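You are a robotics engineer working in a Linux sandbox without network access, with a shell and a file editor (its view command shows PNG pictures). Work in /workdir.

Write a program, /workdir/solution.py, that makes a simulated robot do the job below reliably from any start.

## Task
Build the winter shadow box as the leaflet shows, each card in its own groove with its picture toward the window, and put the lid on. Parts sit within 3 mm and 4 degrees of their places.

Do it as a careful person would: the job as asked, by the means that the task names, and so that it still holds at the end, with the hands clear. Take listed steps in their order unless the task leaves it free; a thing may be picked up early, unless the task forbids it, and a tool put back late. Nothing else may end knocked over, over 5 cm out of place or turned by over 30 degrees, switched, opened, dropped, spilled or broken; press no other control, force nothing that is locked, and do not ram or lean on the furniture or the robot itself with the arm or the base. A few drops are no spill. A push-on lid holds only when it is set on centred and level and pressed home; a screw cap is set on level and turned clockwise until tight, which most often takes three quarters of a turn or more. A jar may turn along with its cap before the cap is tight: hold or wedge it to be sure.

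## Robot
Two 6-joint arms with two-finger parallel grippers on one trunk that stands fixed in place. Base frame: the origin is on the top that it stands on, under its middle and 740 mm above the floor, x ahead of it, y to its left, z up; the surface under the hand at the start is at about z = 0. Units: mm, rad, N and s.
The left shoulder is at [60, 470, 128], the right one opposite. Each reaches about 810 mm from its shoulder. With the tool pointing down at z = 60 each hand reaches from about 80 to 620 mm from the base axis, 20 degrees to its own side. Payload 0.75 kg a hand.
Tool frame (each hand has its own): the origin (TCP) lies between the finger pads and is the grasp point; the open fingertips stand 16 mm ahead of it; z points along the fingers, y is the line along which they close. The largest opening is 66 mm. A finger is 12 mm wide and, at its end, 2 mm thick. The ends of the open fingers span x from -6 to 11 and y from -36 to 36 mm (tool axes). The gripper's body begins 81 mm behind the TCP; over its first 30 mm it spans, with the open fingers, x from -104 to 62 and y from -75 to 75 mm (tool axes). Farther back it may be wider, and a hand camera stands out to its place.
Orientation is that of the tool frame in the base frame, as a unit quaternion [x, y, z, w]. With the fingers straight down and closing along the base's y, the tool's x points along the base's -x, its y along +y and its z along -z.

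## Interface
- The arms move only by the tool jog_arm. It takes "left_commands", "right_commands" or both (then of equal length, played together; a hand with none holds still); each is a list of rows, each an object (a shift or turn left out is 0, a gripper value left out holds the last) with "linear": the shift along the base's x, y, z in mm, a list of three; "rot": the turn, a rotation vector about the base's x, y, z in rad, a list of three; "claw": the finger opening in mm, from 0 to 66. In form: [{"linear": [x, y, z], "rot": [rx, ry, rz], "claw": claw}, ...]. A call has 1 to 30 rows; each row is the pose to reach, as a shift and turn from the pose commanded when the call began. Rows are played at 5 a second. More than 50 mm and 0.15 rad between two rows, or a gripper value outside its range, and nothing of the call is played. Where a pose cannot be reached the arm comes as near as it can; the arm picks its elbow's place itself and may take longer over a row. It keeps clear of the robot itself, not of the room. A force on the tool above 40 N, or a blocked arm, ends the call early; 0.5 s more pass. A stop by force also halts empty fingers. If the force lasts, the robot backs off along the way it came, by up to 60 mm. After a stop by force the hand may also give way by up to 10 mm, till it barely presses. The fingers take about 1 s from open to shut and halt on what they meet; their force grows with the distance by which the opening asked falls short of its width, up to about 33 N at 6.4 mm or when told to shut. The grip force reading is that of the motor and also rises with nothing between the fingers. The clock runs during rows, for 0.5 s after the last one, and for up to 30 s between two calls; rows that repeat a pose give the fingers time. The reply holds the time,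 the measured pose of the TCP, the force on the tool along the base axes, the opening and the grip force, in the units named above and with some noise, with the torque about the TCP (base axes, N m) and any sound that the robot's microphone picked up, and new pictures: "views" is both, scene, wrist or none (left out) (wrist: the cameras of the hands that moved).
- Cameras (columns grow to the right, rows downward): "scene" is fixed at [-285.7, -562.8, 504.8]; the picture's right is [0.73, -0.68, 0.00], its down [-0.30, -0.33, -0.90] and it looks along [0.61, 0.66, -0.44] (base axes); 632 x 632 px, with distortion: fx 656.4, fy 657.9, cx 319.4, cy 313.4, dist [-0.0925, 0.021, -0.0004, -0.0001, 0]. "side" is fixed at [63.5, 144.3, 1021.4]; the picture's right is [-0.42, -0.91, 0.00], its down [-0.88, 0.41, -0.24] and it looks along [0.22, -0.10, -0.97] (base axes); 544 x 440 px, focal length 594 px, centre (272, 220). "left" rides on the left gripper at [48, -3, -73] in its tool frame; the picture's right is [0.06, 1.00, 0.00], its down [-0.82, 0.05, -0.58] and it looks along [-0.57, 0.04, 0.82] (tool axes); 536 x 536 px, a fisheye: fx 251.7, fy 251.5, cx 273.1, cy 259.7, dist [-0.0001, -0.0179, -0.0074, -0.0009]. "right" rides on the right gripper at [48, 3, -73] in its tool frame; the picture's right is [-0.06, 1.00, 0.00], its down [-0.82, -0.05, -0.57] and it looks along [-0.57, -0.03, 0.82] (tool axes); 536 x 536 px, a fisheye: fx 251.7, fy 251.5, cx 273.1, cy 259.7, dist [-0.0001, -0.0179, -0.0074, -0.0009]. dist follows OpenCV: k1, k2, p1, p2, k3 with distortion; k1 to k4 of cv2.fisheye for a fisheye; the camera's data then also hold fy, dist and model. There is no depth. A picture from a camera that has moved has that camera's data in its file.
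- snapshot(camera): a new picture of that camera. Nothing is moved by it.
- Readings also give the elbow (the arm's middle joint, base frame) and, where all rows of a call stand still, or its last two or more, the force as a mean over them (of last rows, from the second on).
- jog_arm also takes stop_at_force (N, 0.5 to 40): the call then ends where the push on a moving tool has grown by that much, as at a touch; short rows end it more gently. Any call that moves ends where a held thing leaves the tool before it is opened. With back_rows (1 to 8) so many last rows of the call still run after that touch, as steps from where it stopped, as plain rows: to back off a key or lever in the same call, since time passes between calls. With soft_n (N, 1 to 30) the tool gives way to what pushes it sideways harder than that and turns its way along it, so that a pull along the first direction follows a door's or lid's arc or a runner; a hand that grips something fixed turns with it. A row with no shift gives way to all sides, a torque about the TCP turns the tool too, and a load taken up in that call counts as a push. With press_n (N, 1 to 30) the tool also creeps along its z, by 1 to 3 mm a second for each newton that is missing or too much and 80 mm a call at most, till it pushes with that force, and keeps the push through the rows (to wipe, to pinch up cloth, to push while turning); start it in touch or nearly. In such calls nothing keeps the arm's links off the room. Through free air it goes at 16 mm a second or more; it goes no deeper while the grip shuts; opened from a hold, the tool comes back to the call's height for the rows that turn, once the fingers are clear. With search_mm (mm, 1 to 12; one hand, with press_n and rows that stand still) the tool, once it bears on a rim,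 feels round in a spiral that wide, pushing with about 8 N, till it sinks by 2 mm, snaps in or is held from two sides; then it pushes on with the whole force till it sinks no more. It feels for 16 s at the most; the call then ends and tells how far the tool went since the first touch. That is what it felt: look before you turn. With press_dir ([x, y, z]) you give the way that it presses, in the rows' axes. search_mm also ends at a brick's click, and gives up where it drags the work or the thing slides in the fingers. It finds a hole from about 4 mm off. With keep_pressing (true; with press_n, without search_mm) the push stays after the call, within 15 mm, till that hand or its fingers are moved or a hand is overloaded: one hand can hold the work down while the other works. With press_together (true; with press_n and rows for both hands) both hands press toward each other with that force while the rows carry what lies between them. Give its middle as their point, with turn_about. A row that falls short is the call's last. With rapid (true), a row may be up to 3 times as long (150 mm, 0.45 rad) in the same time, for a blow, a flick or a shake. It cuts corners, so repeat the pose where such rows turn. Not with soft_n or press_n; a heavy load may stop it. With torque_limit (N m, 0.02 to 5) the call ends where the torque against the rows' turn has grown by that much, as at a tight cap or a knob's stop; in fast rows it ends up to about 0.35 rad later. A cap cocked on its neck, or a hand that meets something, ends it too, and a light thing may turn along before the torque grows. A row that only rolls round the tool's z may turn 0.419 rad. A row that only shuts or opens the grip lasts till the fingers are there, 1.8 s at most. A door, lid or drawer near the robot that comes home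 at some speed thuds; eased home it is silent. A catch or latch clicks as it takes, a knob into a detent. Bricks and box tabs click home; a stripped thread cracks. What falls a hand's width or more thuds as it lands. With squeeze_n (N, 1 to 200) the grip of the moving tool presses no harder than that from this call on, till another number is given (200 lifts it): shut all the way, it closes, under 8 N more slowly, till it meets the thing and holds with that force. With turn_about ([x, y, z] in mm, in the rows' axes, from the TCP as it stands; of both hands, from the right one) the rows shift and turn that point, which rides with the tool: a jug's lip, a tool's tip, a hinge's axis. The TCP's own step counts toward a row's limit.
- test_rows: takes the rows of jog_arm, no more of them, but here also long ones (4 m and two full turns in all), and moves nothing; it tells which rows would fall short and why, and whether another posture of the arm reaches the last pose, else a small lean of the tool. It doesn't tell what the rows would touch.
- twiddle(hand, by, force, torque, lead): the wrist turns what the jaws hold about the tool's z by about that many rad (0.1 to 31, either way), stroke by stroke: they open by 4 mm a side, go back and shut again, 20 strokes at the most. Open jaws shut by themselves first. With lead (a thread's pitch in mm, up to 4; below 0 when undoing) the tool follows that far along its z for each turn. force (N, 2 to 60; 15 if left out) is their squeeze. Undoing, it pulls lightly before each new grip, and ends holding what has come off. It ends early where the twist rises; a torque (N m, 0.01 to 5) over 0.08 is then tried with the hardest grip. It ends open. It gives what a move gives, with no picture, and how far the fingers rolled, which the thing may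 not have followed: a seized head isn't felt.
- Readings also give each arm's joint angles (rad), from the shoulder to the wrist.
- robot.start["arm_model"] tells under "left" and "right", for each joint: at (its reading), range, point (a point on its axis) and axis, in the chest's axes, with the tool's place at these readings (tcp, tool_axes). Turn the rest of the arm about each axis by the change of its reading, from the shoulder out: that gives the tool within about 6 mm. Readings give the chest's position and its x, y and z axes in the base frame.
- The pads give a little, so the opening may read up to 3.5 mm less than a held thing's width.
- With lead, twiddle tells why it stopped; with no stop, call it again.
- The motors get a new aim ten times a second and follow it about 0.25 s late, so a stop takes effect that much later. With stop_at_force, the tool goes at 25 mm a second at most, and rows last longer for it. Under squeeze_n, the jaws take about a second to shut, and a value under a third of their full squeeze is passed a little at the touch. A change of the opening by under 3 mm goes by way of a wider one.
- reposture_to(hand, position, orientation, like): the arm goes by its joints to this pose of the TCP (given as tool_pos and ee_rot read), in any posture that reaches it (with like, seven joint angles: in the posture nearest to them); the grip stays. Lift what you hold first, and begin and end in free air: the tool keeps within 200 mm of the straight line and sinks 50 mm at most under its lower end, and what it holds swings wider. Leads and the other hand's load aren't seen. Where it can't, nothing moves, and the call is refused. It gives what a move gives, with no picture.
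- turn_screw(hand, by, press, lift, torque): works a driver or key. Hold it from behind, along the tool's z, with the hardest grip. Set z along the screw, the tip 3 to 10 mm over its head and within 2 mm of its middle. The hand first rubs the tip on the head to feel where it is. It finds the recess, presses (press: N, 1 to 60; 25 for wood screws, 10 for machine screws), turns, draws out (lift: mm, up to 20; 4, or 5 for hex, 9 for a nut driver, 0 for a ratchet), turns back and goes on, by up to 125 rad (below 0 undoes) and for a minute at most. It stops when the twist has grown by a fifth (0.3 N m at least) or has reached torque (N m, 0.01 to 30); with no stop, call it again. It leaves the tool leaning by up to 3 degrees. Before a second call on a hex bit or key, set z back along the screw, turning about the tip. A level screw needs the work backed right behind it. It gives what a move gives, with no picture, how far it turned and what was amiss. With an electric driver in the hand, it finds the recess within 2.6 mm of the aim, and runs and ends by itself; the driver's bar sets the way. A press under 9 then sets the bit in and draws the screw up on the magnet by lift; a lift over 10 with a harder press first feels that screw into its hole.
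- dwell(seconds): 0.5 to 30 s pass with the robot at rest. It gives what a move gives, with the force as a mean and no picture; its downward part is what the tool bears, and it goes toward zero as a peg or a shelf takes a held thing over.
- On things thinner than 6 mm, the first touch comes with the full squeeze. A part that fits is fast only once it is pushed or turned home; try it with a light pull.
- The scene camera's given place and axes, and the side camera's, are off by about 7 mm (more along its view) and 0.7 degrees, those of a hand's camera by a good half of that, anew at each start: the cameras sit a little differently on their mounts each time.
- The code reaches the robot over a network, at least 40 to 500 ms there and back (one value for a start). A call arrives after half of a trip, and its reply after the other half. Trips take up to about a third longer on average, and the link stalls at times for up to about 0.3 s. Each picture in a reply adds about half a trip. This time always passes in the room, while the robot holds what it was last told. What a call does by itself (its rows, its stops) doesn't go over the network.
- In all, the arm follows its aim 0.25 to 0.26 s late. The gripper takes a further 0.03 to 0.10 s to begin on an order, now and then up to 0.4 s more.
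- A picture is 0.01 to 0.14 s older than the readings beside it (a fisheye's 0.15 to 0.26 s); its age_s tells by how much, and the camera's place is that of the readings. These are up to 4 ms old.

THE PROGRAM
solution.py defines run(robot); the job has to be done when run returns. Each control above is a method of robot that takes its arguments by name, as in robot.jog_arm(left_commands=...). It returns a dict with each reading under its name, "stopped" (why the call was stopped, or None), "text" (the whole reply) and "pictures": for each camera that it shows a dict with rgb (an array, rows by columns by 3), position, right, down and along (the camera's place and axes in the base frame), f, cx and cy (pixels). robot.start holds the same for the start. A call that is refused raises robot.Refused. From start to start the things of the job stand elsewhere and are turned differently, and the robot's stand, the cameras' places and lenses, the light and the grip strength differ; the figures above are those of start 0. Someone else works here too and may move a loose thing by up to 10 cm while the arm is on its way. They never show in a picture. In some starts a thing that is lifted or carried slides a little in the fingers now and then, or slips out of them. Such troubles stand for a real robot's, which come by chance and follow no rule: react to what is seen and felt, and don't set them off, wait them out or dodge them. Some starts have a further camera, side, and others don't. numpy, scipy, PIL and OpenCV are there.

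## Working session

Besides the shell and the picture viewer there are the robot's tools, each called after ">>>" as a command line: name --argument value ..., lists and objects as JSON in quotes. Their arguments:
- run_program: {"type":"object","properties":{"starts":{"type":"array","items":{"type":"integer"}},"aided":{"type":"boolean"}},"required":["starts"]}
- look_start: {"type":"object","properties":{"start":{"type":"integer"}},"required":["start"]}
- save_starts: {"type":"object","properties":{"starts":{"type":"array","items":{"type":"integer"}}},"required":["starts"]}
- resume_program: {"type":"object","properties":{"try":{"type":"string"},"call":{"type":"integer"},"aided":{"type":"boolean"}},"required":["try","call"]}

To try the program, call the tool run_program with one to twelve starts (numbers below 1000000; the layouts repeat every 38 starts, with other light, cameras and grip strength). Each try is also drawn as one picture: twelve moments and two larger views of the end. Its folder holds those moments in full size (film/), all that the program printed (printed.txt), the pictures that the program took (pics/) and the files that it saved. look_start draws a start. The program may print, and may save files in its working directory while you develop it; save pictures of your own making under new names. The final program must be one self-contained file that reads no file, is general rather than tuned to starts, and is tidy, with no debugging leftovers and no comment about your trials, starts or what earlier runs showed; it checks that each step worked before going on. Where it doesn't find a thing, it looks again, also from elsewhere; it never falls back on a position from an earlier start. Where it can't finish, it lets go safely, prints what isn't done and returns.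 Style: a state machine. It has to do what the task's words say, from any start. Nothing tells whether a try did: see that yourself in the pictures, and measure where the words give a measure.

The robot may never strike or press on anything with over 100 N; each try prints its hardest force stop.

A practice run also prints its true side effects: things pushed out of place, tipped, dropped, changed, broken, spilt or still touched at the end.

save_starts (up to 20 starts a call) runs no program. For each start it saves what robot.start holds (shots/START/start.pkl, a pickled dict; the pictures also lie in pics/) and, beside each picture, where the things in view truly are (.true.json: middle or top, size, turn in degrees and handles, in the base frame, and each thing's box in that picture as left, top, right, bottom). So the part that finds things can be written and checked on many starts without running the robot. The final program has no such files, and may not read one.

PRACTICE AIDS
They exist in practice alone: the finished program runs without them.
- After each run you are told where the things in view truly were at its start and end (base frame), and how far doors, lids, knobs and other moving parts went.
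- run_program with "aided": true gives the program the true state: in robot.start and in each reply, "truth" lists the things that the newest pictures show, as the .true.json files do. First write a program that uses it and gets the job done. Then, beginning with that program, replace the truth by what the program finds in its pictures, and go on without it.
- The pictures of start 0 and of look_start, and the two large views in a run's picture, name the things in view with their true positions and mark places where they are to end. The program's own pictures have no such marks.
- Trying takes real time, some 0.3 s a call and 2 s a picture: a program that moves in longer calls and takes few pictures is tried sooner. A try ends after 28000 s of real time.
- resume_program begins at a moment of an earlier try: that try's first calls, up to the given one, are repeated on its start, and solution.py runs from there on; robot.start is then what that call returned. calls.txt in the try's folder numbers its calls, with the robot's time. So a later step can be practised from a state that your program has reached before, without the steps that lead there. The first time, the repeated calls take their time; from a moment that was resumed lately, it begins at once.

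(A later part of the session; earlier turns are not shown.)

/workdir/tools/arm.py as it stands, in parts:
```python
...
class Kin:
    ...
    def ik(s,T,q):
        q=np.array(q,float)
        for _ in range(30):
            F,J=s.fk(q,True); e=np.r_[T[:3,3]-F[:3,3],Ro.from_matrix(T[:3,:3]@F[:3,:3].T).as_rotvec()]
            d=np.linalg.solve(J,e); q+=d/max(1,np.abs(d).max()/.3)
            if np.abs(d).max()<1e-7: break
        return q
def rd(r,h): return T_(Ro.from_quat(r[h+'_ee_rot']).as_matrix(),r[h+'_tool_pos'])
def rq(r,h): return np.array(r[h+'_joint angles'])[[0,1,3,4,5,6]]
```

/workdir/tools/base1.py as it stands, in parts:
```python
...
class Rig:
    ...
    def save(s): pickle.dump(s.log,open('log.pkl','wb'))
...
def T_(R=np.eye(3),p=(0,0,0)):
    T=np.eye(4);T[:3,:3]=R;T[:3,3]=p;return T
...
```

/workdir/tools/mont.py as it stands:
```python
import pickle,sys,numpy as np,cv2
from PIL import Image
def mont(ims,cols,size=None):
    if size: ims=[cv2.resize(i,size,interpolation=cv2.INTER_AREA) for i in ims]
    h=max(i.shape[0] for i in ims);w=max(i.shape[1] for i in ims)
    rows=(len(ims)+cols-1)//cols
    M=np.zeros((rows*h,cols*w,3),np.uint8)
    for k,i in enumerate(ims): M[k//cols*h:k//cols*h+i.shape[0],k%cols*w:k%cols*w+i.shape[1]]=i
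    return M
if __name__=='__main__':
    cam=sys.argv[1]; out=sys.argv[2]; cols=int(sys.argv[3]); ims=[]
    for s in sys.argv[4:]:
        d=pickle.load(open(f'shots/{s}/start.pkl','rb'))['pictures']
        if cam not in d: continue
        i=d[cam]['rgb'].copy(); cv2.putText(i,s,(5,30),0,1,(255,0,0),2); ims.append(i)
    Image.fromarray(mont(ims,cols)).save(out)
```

>>> run_program --starts '[2,0,12]' --aided true

```text
start 2: the program ran to its end; ended at 119 s after 74 calls; force stops 0; side effects: none; picture: runs/006_start2/film.png
truly, at the start (base frame, mm): shadow box case middle [254.0, 87.0, 67.0], turned -87.0 degrees; foil card middle [375.0, 285.0, 61.0], turned -120.0 degrees; sky card middle [263.0, -87.0, 61.0], turned -90.0 degrees; mountain card middle [271.0, 346.0, 61.0], turned -120.0 degrees; forest card middle [343.0, -87.0, 61.0], turned -90.0 degrees; village card middle [340.0, 306.0, 61.0], turned -120.0 degrees; snowman card middle [224.0, -87.0, 61.0], turned -90.0 degrees; tree card middle [304.0, -87.0, 61.0], turned -90.0 degrees; arch card middle [306.0, 326.0, 61.0], turned -120.0 degrees; shadow box lid middle [350.0, -259.0, 17.0], turned -8.0 degrees; slotted rack middle [282.0, -87.0, 10.0], turned -90.0 degrees; slotted rack middle [325.0, 315.0, 10.0], turned -120.0 degrees; leaflet middle [555.0, 26.0, 131.0], turned -93.0 degrees; lock bar middle [337.0, -374.0, 10.0], turned -90.0 degrees; letter u block middle [222.0, -381.0, 12.0], turned -93.0 degrees; letter e block middle [376.0, -442.0, 12.0], turned -87.0 degrees
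truly, at the end (base frame, mm): shadow box case middle [254.0, 87.0, 67.0], turned -87.0 degrees; foil card middle [375.0, 285.0, 61.0], turned -120.0 degrees; sky card middle [263.0, -87.0, 61.0], turned -90.0 degrees; mountain card middle [271.0, 346.0, 61.0], turned -120.0 degrees; forest card middle [343.0, -87.0, 61.0], turned -90.0 degrees; village card middle [340.0, 306.0, 61.0], turned -120.0 degrees; snowman card middle [224.0, -87.0, 61.0], turned -90.0 degrees; tree card middle [304.0, -87.0, 61.0], turned -90.0 degrees; arch card middle [306.0, 326.0, 61.0], turned -120.0 degrees; shadow box lid middle [350.0, -259.0, 17.0], turned -8.0 degrees; slotted rack middle [282.0, -87.0, 10.0], turned -90.0 degrees; lock bar middle [337.0, -374.0, 10.0], turned -90.0 degrees; letter u block middle [222.0, -381.0, 12.0], turned -93.0 degrees; slotted rack middle [325.0, 315.0, 10.0], turned -120.0 degrees; spacing block middle [297.0, -443.0, 9.0], turned -95.0 degrees; letter r block middle [222.0, -443.0, 12.0], turned -97.0 degrees
6.8 cmd [254.  87. 177.] err [-0.1  0.  -1.7] [0.5 1.3 0.2] F [4.1, -8.2, 4.4] w 66.0 None
 left t 68.2 cmd [254.  87. 260.] err [-0.6  1.8 -0.2] [-0.  1. -0.] F [-4.5, 12.1, -8.5] w 66.0 None
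cal left t 71.7 cmd [270.5 121.7 205.1] err [-0.8 -1.6 -6.1] [ 2.2  2.1 -0.3] F [5.7, -8.9, 3.1] w 66.0 None
cal left t 74.0 cmd [253.4  76.3 204.8] err [-0.8  1.8  0.4] [0.6 1.6 0. ] F [-3.7, 8.9, -4.2] w 66.0 None
cal left t 76.0 cmd [232.6  58.  218.4] err [-0.9  1.   0.5] [0.5 1.4 0.1] F [-4.8, 14.8, -7.5] w 66.0 None
cal left t 78.4 cmd [319.9 107.8 233.1] err [-2.   0.9 -1.7] [0.5 1.4 0.4] F [-12.7, 11.5, -6.5] w 66.0 None
cal left t 80.6 cmd [291.7 109.4 286. ] err [  2.2  -2.3 -12.3] [1.1 2.3 0.2] F [-2.3, 2.5, -7.9] w 66.0 None
cal left t 82.6 cmd [238.6 112.4 300. ] err [ 1.7 -3.6 -5.5] [ 1.1  1.5 -0.7] F [5.8, -10.8, 7.0] w 66.0 None
cal left t 84.6 cmd [185.7 123.3 286.6] err [-0.6 -4.9 -3.3] [ 0.3  0.5 -0.6] F [2.3, -10.5, 5.8] w 66.0 None
cal left t 86.6 cmd [235.7  76.1 221.9] err [-2.6  2.   0.7] [-0.   0.4 -0.8] F [-3.4, 11.4, -6.4] w 66.0 None
cal left t 89.0 cmd [261.3 161.7 289.3] err [ 0.  -1.6 -3.1] [ 0.3  0.6 -0.1] F [6.2, -7.3, 6.1] w 66.0 None
cal left t 91.7 cmd [308.7  66.7 198.3] err [-0.2  1.   0.6] [-0.1 -0.2  0. ] F [-11.1, 13.7, -6.6] w 66.0 None
cal left t 93.7 cmd [267.6  84.9 214.7] err [ 1.9 -1.9 -9.7] [1.4 0.4 0.1] F [9.0, -13.9, 4.8] w 66.0 None
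cal left t 95.9 cmd [275.9 133.5 229.3] err [ 0.8 -2.1 -5.7] [ 1.5 -0.  -0.2] F [7.9, -9.2, 4.8] w 66.0 None
cal left t 97.7 cmd [289.  140.7 212.7] err [-2.6  0.6  1. ] [ 1.  -0.5 -0. ] F [-7.4, 6.4, -4.3] w 66.0 None
cal left t 100.1 cmd [250.5  52.  200.2] err [ 0.6  0.8 -0. ] [ 1.4 -0.4 -0.3] F [-6.4, 15.8, -7.7] w 66.0 None
cal left t 102.5 cmd [286.4 117.9 219.1] err [ 1.7 -3.  -8.3] [ 2.5  0.5 -0.1] F [8.6, -9.6, 3.8] w 66.0 None
cal left t 105.1 cmd [190.7  77.  245.9] err [-0.1 -3.4 -6. ] [ 1.9 -0.3  0.5] F [2.1, -11.6, 4.5] w 66.0 None
cal left t 108.0 cmd [216.5  77.4 244.4] err [-2.1  1.1  0.4] [ 0.4 -0.5 -0.5] F [-4.2, 13.9, -8.0] w 66.0 None
cal left t 110.8 cmd [272.7 121.9 213.1] err [ 0.4 -1.3 -6.2] [0.5 0.6 0.4] F [6.6, -9.1, 3.9] w 66.0 None
cal left t 113.6 cmd [209.2 102.2 255.6] err [  0.3  -2.1 -10.2] [ 1.2  1.1 -0.1] F [0.9, -0.4, -5.1] w 66.0 None
cal left t 116.2 cmd [257.1 153.1 267.5] err [-1.1 -0.5 -3.4] [ 0.4  1.4 -0.2] F [-4.0, 2.9, -6.9] w 66.0 None
cal left t 118.9 cmd [268.4 105.3 211.4] err [-1.3  2.2  0.9] [0.6 1.7 0.3] F [-6.5, 10.3, -4.7] w 66.0 None

start 0: the program ran to its end; ended at 128 s after 74 calls; force stops 0; side effects: none; picture: runs/006_start0/film.png
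truly, at the start (base frame, mm): shadow box case middle [263.0, 97.0, 67.0], turned 82.0 degrees; foil card middle [344.0, 322.0, 61.0], turned -82.0 degrees; sky card middle [284.0, -89.0, 61.0], turned -90.0 degrees; mountain card middle [225.0, 306.0, 61.0], turned -82.0 degrees; forest card middle [364.0, -89.0, 61.0], turned -90.0 degrees; village card middle [305.0, 317.0, 61.0], turned -82.0 degrees; snowman card middle [244.0, -90.0, 61.0], turned -90.0 degrees; tree card middle [324.0, -89.0, 61.0], turned -90.0 degrees; arch card middle [265.0, 311.0, 61.0], turned -82.0 degrees; shadow box lid middle [179.0, -256.0, 17.0], turned 16.0 degrees; slotted rack middle [286.0, 314.0, 10.0], turned -82.0 degrees; slotted rack middle [303.0, -89.0, 10.0], turned -90.0 degrees; leaflet middle [558.0, 18.0, 131.0], turned -92.0 degrees; lock bar middle [337.0, -374.0, 10.0], turned -90.0 degrees; letter u block middle [222.0, -381.0, 12.0], turned -93.0 degrees
truly, at the end (base frame, mm): shadow box case middle [263.0, 97.0, 67.0], turned 82.0 degrees; foil card middle [344.0, 322.0, 61.0], turned -82.0 degrees; sky card middle [284.0, -89.0, 61.0], turned -90.0 degrees; mountain card middle [225.0, 306.0, 61.0], turned -82.0 degrees; forest card middle [364.0, -89.0, 61.0], turned -90.0 degrees; village card middle [305.0, 317.0, 61.0], turned -82.0 degrees; snowman card middle [244.0, -90.0, 61.0], turned -90.0 degrees; tree card middle [324.0, -89.0, 61.0], turned -90.0 degrees; arch card middle [265.0, 311.0, 61.0], turned -82.0 degrees; shadow box lid middle [179.0, -256.0, 17.0], turned 16.0 degrees; slotted rack middle [303.0, -89.0, 10.0], turned -90.0 degrees; slotted rack middle [286.0, 314.0, 10.0], turned -82.0 degrees; lock bar middle [337.0, -374.0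, 10.0], turned -90.0 degrees; letter u block middle [222.0, -381.0, 12.0], turned -93.0 degrees; spacing block middle [297.0, -443.0, 9.0], turned -95.0 degrees; letter r block middle [222.0, -443.0, 12.0], turned -97.0 degrees
eft t 72.6 cmd [263.  97. 177.] err [-0.3  0.5 -0.6] [0.2 1.3 0.1] F [3.4, -4.9, 4.7] w 66.0 None
 left t 74.2 cmd [263.  97. 260.] err [-1.1  0.4 -1.4] [-0.1  1.2 -0. ] F [-5.9, 10.8, -8.0] w 66.0 None
cal left t 77.8 cmd [279.5 131.7 205.1] err [ 1.2 -1.1 -5.9] [ 2.   2.  -0.1] F [6.2, -8.1, 3.1] w 66.0 None
cal left t 80.2 cmd [262.4  86.3 204.8] err [-0.5  1.  -0.9] [ 0.7  1.2 -0.1] F [-4.6, 11.5, -5.8] w 66.0 None
cal left t 82.3 cmd [241.6  68.  218.4] err [-1.5  0.2 -1. ] [0.8 1.3 0.2] F [-4.0, 13.6, -6.6] w 66.0 None
cal left t 84.9 cmd [328.9 117.8 233.1] err [-1.6  0.2 -0.2] [0.4 1.4 0.4] F [-12.9, 9.9, -6.5] w 66.0 None
cal left t 87.2 cmd [300.7 119.4 286. ] err [  4.4  -2.9 -14. ] [ 1.3  2.4 -0.1] F [-1.3, 0.6, -6.5] w 66.0 None
cal left t 89.4 cmd [247.6 122.4 300. ] err [ 3.3 -2.7 -6.1] [ 0.8  1.8 -0.2] F [6.9, -9.5, 6.5] w 66.0 None
cal left t 91.6 cmd [194.7 133.3 286.6] err [ 0.5 -4.1 -3.4] [ 0.3  0.7 -0.7] F [2.8, -9.3, 4.7] w 66.0 None
cal left t 93.7 cmd [244.7  86.1 221.9] err [-1.8  1.8 -1.2] [-0.1  0.3 -0.7] F [-2.1, 9.2, -4.2] w 66.0 None
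cal left t 96.3 cmd [270.3 171.7 289.3] err [ 1.6 -2.8 -4.8] [0.4 0.9 0.1] F [5.7, -6.8, 5.0] w 66.0 None
cal left t 99.1 cmd [317.7  76.7 198.3] err [0.6 1.7 0. ] [ 0.1 -0.1  0.2] F [-10.9, 13.0, -5.8] w 66.0 None
cal left t 101.3 cmd [276.6  94.9 214.7] err [ 1.8 -2.2 -9.7] [1.3 0.3 0.1] F [7.6, -12.3, 3.4] w 66.0 None
cal left t 103.7 cmd [284.9 143.5 229.3] err [ 1.3 -1.7 -6.9] [1.4 0.5 0.1] F [6.0, -7.1, 2.4] w 66.0 None
cal left t 105.6 cmd [298.  150.7 212.7] err [-2.5  0.4  0.6] [ 0.6 -0.6  0.2] F [-7.6, 6.4, -5.5] w 66.0 None
cal left t 108.2 cmd [259.5  62.  200.2] err [-1.6  1.1 -0.2] [ 1.  -0.5 -0.2] F [-4.7, 13.9, -6.3] w 66.0 None
cal left t 110.8 cmd [295.4 127.9 219.1] err [ 1.  -2.1 -8. ] [2.4 0.4 0.1] F [7.2, -7.2, 1.9] w 66.0 None
cal left t 113.6 cmd [199.7  87.  245.9] err [ 0.9 -2.5 -6.4] [ 2.  -0.5  0.6] F [2.4, -10.1, 4.5] w 66.0 None
cal left t 116.5 cmd [225.5  87.4 244.4] err [-1.8  0.2  0. ] [ 0.3 -0.6 -0.2] F [-3.9, 11.9, -7.0] w 66.0 None
cal left t 119.5 cmd [281.7 131.9 213.1] err [-0.9 -1.5 -5.5] [0.6 0.4 0.3] F [6.0, -7.8, 3.5] w 66.0 None
cal left t 122.5 cmd [218.2 112.2 255.6] err [ 0.6 -1.9 -7.7] [ 1.   1.2 -0.1] F [1.3, -3.3, -3.8] w 66.0 None
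cal left t 125.2 cmd [266.1 163.1 267.5] err [-2.   0.7 -1.9] [ 0.5  1.4 -0.1] F [-5.9, 4.6, -6.5] w 66.0 None
cal left t 128.0 cmd [277.4 115.3 211.4] err [-0.7  1.4  0. ] [1.  1.4 0.4] F [-6.6, 8.5, -5.6] w 66.0 None

start 12: the program ran to its end; ended at 132 s after 74 calls; force stops 0; side effects: none; picture: runs/006_start12/film.png
truly, at the start (base frame, mm): shadow box case middle [312.0, 143.0, 67.0], turned 11.0 degrees; foil card middle [382.0, 346.0, 61.0], turned -85.0 degrees; sky card middle [200.0, -22.0, 61.0], turned -91.0 degrees; mountain card middle [263.0, 336.0, 61.0], turned -85.0 degrees; forest card middle [280.0, -23.0, 61.0], turned -91.0 degrees; village card middle [342.0, 343.0, 61.0], turned -85.0 degrees; snowman card middle [161.0, -21.0, 61.0], turned -91.0 degrees; tree card middle [241.0, -22.0, 61.0], turned -91.0 degrees; arch card middle [302.0, 339.0, 61.0], turned -85.0 degrees; shadow box lid middle [250.0, -201.0, 17.0], turned 93.0 degrees; slotted rack middle [219.0, -22.0, 10.0], turned -91.0 degrees; slotted rack middle [324.0, 341.0, 10.0], turned -85.0 degrees; leaflet middle [553.0, 166.0, 131.0], turned -91.0 degrees; lock bar middle [337.0, -324.0, 10.0], turned -90.0 degrees; letter u block middle [222.0, -331.0, 12.0], turned -93.0 degrees; spacing block middle [297.0, -393.0, 9.0], turned -95.0 degrees
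truly, at the end (base frame, mm): shadow box case middle [258.0, 128.0, 67.0], turned 10.0 degrees; foil card middle [382.0, 346.0, 61.0], turned -85.0 degrees; sky card middle [200.0, -22.0, 61.0], turned -91.0 degrees; mountain card middle [263.0, 336.0, 61.0], turned -85.0 degrees; forest card middle [280.0, -23.0, 61.0], turned -91.0 degrees; village card middle [342.0, 343.0, 61.0], turned -85.0 degrees; snowman card middle [161.0, -21.0, 61.0], turned -91.0 degrees; tree card middle [241.0, -22.0, 61.0], turned -91.0 degrees; arch card middle [302.0, 339.0, 61.0], turned -85.0 degrees; shadow box lid middle [250.0, -201.0, 17.0], turned 93.0 degrees; leaflet middle [553.0, 166.0, 131.0], turned -91.0 degrees; lock bar middle [337.0, -324.0, 10.0], turned -90.0 degrees; letter u block middle [222.0, -331.0, 12.0], turned -93.0 degrees; slotted rack middle [324.0, 341.0, 10.0], turned -85.0 degrees; spacing block middle [297.0, -393.0, 9.0], turned -95.0 degrees; letter r block middle [222.0, -393.0, 12.0], turned -97.0 degrees
43. 177.] err [-1.   1.2  0.8] [0.2 1.1 0.3] F [2.8, -4.8, 4.9] w 66.0 None
 left t 75.9 cmd [312. 143. 260.] err [-0.4  1.7 -2.1] [-0.1  1.1  0.2] F [-8.8, 9.4, -8.4] w 66.0 None
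cal left t 79.7 cmd [328.5 177.7 205.1] err [ 0.1  0.7 -8.4] [ 1.9  2.2 -0.5] F [8.1, -7.9, 3.4] w 66.0 None
cal left t 82.1 cmd [311.4 132.3 204.8] err [-0.8  2.9  0.2] [ 0.8  1.4 -0.1] F [-6.6, 9.9, -5.7] w 66.0 None
cal left t 84.3 cmd [290.6 114.  218.4] err [-1.3  2.2 -1.1] [0.4 1.4 0.2] F [-6.3, 12.1, -6.4] w 66.0 None
cal left t 86.6 cmd [302.5 151.9 302.6] err [ 1.  0. -1.] [ 0.3  1.6 -0.2] F [-9.5, 12.6, -10.8] w 66.0 None
cal left t 89.0 cmd [250.9  81.6 264.9] err [-1.8 -1.1  2.4] [-0.4  1.1 -0.3] F [1.0, -2.0, 5.4] w 66.0 None
cal left t 92.2 cmd [367.3 184.5 233.1] err [-3.3  0.7  0.9] [-0.2  0.8  0.3] F [-7.1, 2.9, -3.0] w 66.0 None
cal left t 94.7 cmd [339.9 176.6 286. ] err [  3.3  -1.  -12.5] [ 0.5  2.5 -0. ] F [-0.2, 0.9, -6.9] w 66.0 None
cal left t 97.1 cmd [282.4 146.7 300. ] err [ 1.2 -4.5 -7.1] [ 0.8  1.3 -0.3] F [5.6, -10.1, 7.2] w 66.0 None
cal left t 99.3 cmd [236.  129.1 286.6] err [-0.9 -0.5  1.2] [-0.2  0.  -0.6] F [-1.3, 6.9, -3.3] w 66.0 None
cal left t 101.6 cmd [310.4 123.2 221.9] err [-4.6  0.1 -0.3] [ 0.  -0.1 -0.6] F [-6.0, 12.8, -5.9] w 66.0 None
cal left t 103.8 cmd [251.9  88.9 258.4] err [-2.3  1.5 -0.6] [ 0.3 -0.2 -0.8] F [-3.9, 13.1, -7.2] w 66.0 None
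cal left t 106.5 cmd [254.8 188.9 289.3] err [-0.2 -1.  -3.8] [ 1.3 -0.1 -0.2] F [3.6, -9.6, 5.5] w 66.0 None
cal left t 109.3 cmd [342.7 159.8 198.3] err [-3.   0.8 -0.4] [ 0.8 -0.6  0.1] F [-8.8, 6.5, -4.9] w 66.0 None
cal left t 111.5 cmd [349.5 147.6 281.5] err [-0.9 -0.7  1.3] [ 0.8 -0.3 -0.2] F [-11.9, 11.5, -9.6] w 66.0 None
cal left t 113.8 cmd [329.8 137.8 214.7] err [  0.7  -1.  -11.3] [ 2.2  1.1 -0.1] F [9.4, -9.7, 3.9] w 66.0 None
cal left t 116.2 cmd [286.  129.  318.4] err [-1.3  0.9 -0.8] [ 0.9 -0.5  0.2] F [-6.3, 8.8, -7.9] w 66.0 None
cal left t 119.0 cmd [342.1 184.1 229.3] err [ 2.6 -0.9 -5.5] [1.1 0.6 0.4] F [10.1, -7.4, 4.4] w 66.0 None
cal left t 122.3 cmd [251.7 116.6 275. ] err [-1.3  1.1  1.9] [-0.1 -0.  -0.1] F [-3.0, 12.0, -8.2] w 66.0 None
cal left t 125.1 cmd [305.6 164.9 200.2] err [-0.4 -1.  -8.8] [ 0.7  1.4 -0.1] F [5.7, -7.4, 1.7] w 66.0 None
cal left t 128.2 cmd [305.   92.1 219.1] err [-2.9  1.6 -1.6] [0.2 1.3 0.3] F [-4.7, 11.8, -5.3] w 66.0 None
cal left t 131.4 cmd [346.8 196.8 272.3] err [ 0.   0.2 -6. ] [ 1.3  2.  -0.2] F [-5.2, 2.3, -5.8] w 66.0 None
```

```bash
cd /workdir; cat > tools/t6.py <<'E'
from arm import *
for run in ('006_start2','006_start0'):
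  L=pickle.load(open(f'/workdir/runs/{run}/log.pkl','rb'))
  h='left';K=Kin(L[0]['arm_model'][h])
  for tag in('zero','zero4','hold3','tiny','one'):
    E=[];P=[]
    for r in L:
        if r['tag']==tag:
            q=rq(r,h); T=rd(r,h); qc=K.ik(T_(r['cmd'][h][1],r['cmd'][h][0]),q); E.append((qc-q)*1000); P.append(T[:3,3]-r['cmd'][h][0])
    E=np.array(E);P=np.array(P)
    print(tag,'std q',E[-7:].std(0).round(1),'std p',P[-7:].std(0))
    if run=='006_start2': print(np.round(E.T).astype(int)[[0,1,2,4]])
E
cd tools; python3 t6.py
```

```text
zero std q [0.  0.  0.5 0.7 1.  0. ] std p [0.07 0.18 0.08]
[[  9   9   9   9   9   9   9   9   9   9]
 [ -6  -6  -7  -7  -7  -7  -7  -7  -7  -7]
 [ 10  12  12  14  14  14  15  15  15  15]
 [-15 -15 -15 -15 -15 -15 -17 -17 -17 -17]]
zero4 std q [0. 0. 0. 0. 0. 0.] std p [0.08 0.04 0.12]
[[  9   9   9   9   9   9]
 [ -9  -9  -9  -9  -9  -9]
 [ 17  17  17  17  17  17]
 [-17 -17 -17 -17 -17 -17]]
hold3 std q [0.  0.9 1.7 0.  1.4 0. ] std p [0.12 0.16 0.83]
[[  9   9   9   8   8   8   8   8   8   8   8   8   8   8]
 [-12 -13 -14 -15 -16 -16 -17 -18 -18 -19 -19 -20 -20 -20]
 [ 25  26  22  19  24  23  21  23  22  20  20  21  18  18]
 [-23 -23 -22 -22 -22 -23 -22 -24 -22 -20 -22 -22 -21 -19]]
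tiny std q [0.  1.  1.1 0.  1.3 0. ] std p [0.1  0.21 0.43]
[[  8   8   8   8   8   8   8   8   8   8]
 [-19 -19 -19 -19 -19 -19 -19 -19 -17 -17]
 [ 19  18  18  18  18  19  20  16  19  17]
 [-23 -21 -21 -20 -20 -23 -23 -21 -23 -20]]
one std q [0.  1.  1.6 0.  1.9 0. ] std p [0.12 0.23 0.57]
[[  8   8   8   8   8   8   8   8   8   8]
 [-17 -16 -16 -16 -15 -15 -14 -14 -13 -12]
 [ 18  19  18  17  16  17  16  18  17  13]
 [-22 -21 -22 -21 -21 -22 -22 -23 -23 -17]]
zero std q [0.  0.5 1.  0.  0.9 0. ] std p [0.05 0.14 0.05]
zero4 std q [0.  0.9 0.7 0.  0.7 0. ] std p [0.07 0.07 0.11]
hold3 std q [1.  0.8 2.3 0.  1.2 0. ] std p [0.15 0.25 0.7 ]
tiny std q [0.  0.2 3.9 0.  2.2 1.5] std p [0.18 0.35 1.41]
one std q [0.  1.5 1.5 0.  1.3 0. ] std p [0.22 0.24 0.36]
```

```bash
cd /workdir; python3 - <<'E'
import sys; sys.path.insert(0,'tools')
from mont import *
st=[]
for s in range(38):
    d=pickle.load(open(f'shots/{s}/start.pkl','rb'))['pictures']
    for c in('left','right'):
        i=d[c]['rgb']; top=i[20:200,120:420].astype(float)
        g=i[400:430,40:90].astype(float)
        noise=(g-cv2.GaussianBlur(g,(0,0),1.5)).std()
        st.append((top.mean(),(top.max(2)>250).mean(),noise,top[...,0].mean()/top[...,2].mean(),s,c,i))
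st.sort(key=lambda x:x[0])
sel=st[:3]+st[-4:]+sorted(st,key=lambda x:-x[2])[:3]+sorted(st,key=lambda x:x[3])[:1]+sorted(st,key=lambda x:-x[3])[:1]
ims=[]
for x in sel:
    print(np.round(x[:4],2),x[4:6]); i=x[6][:330].copy(); cv2.putText(i,f'{x[4]}{x[5]}',(5,30),0,1,(255,0,0),2); ims.append(i)
Image.fromarray(mont(ims,3)).save('v/a.png')
E
```

```text
[105.68   0.     3.7    1.38] (1, 'left')
[109.3    0.     2.73   1.35] (36, 'left')
[114.04   0.     2.91   1.24] (2, 'right')
[164.67   0.2    7.46   1.05] (35, 'right')
[1.6512e+02 2.0000e-02 4.1500e+00 1.4000e+00] (14, 'right')
[1.7014e+02 5.0000e-02 3.5900e+00 1.0400e+00] (5, 'left')
[1.7115e+02 8.0000e-02 3.1700e+00 1.2000e+00] (7, 'right')
[164.67   0.2    7.46   1.05] (35, 'right')
[1.3393e+02 2.0000e-02 7.0900e+00 1.2900e+00] (22, 'right')
[133.59   0.     6.17   1.08] (17, 'right')
[133.37   0.     2.29   1.  ] (24, 'right')
[129.89   0.     4.06   1.54] (22, 'left')
```

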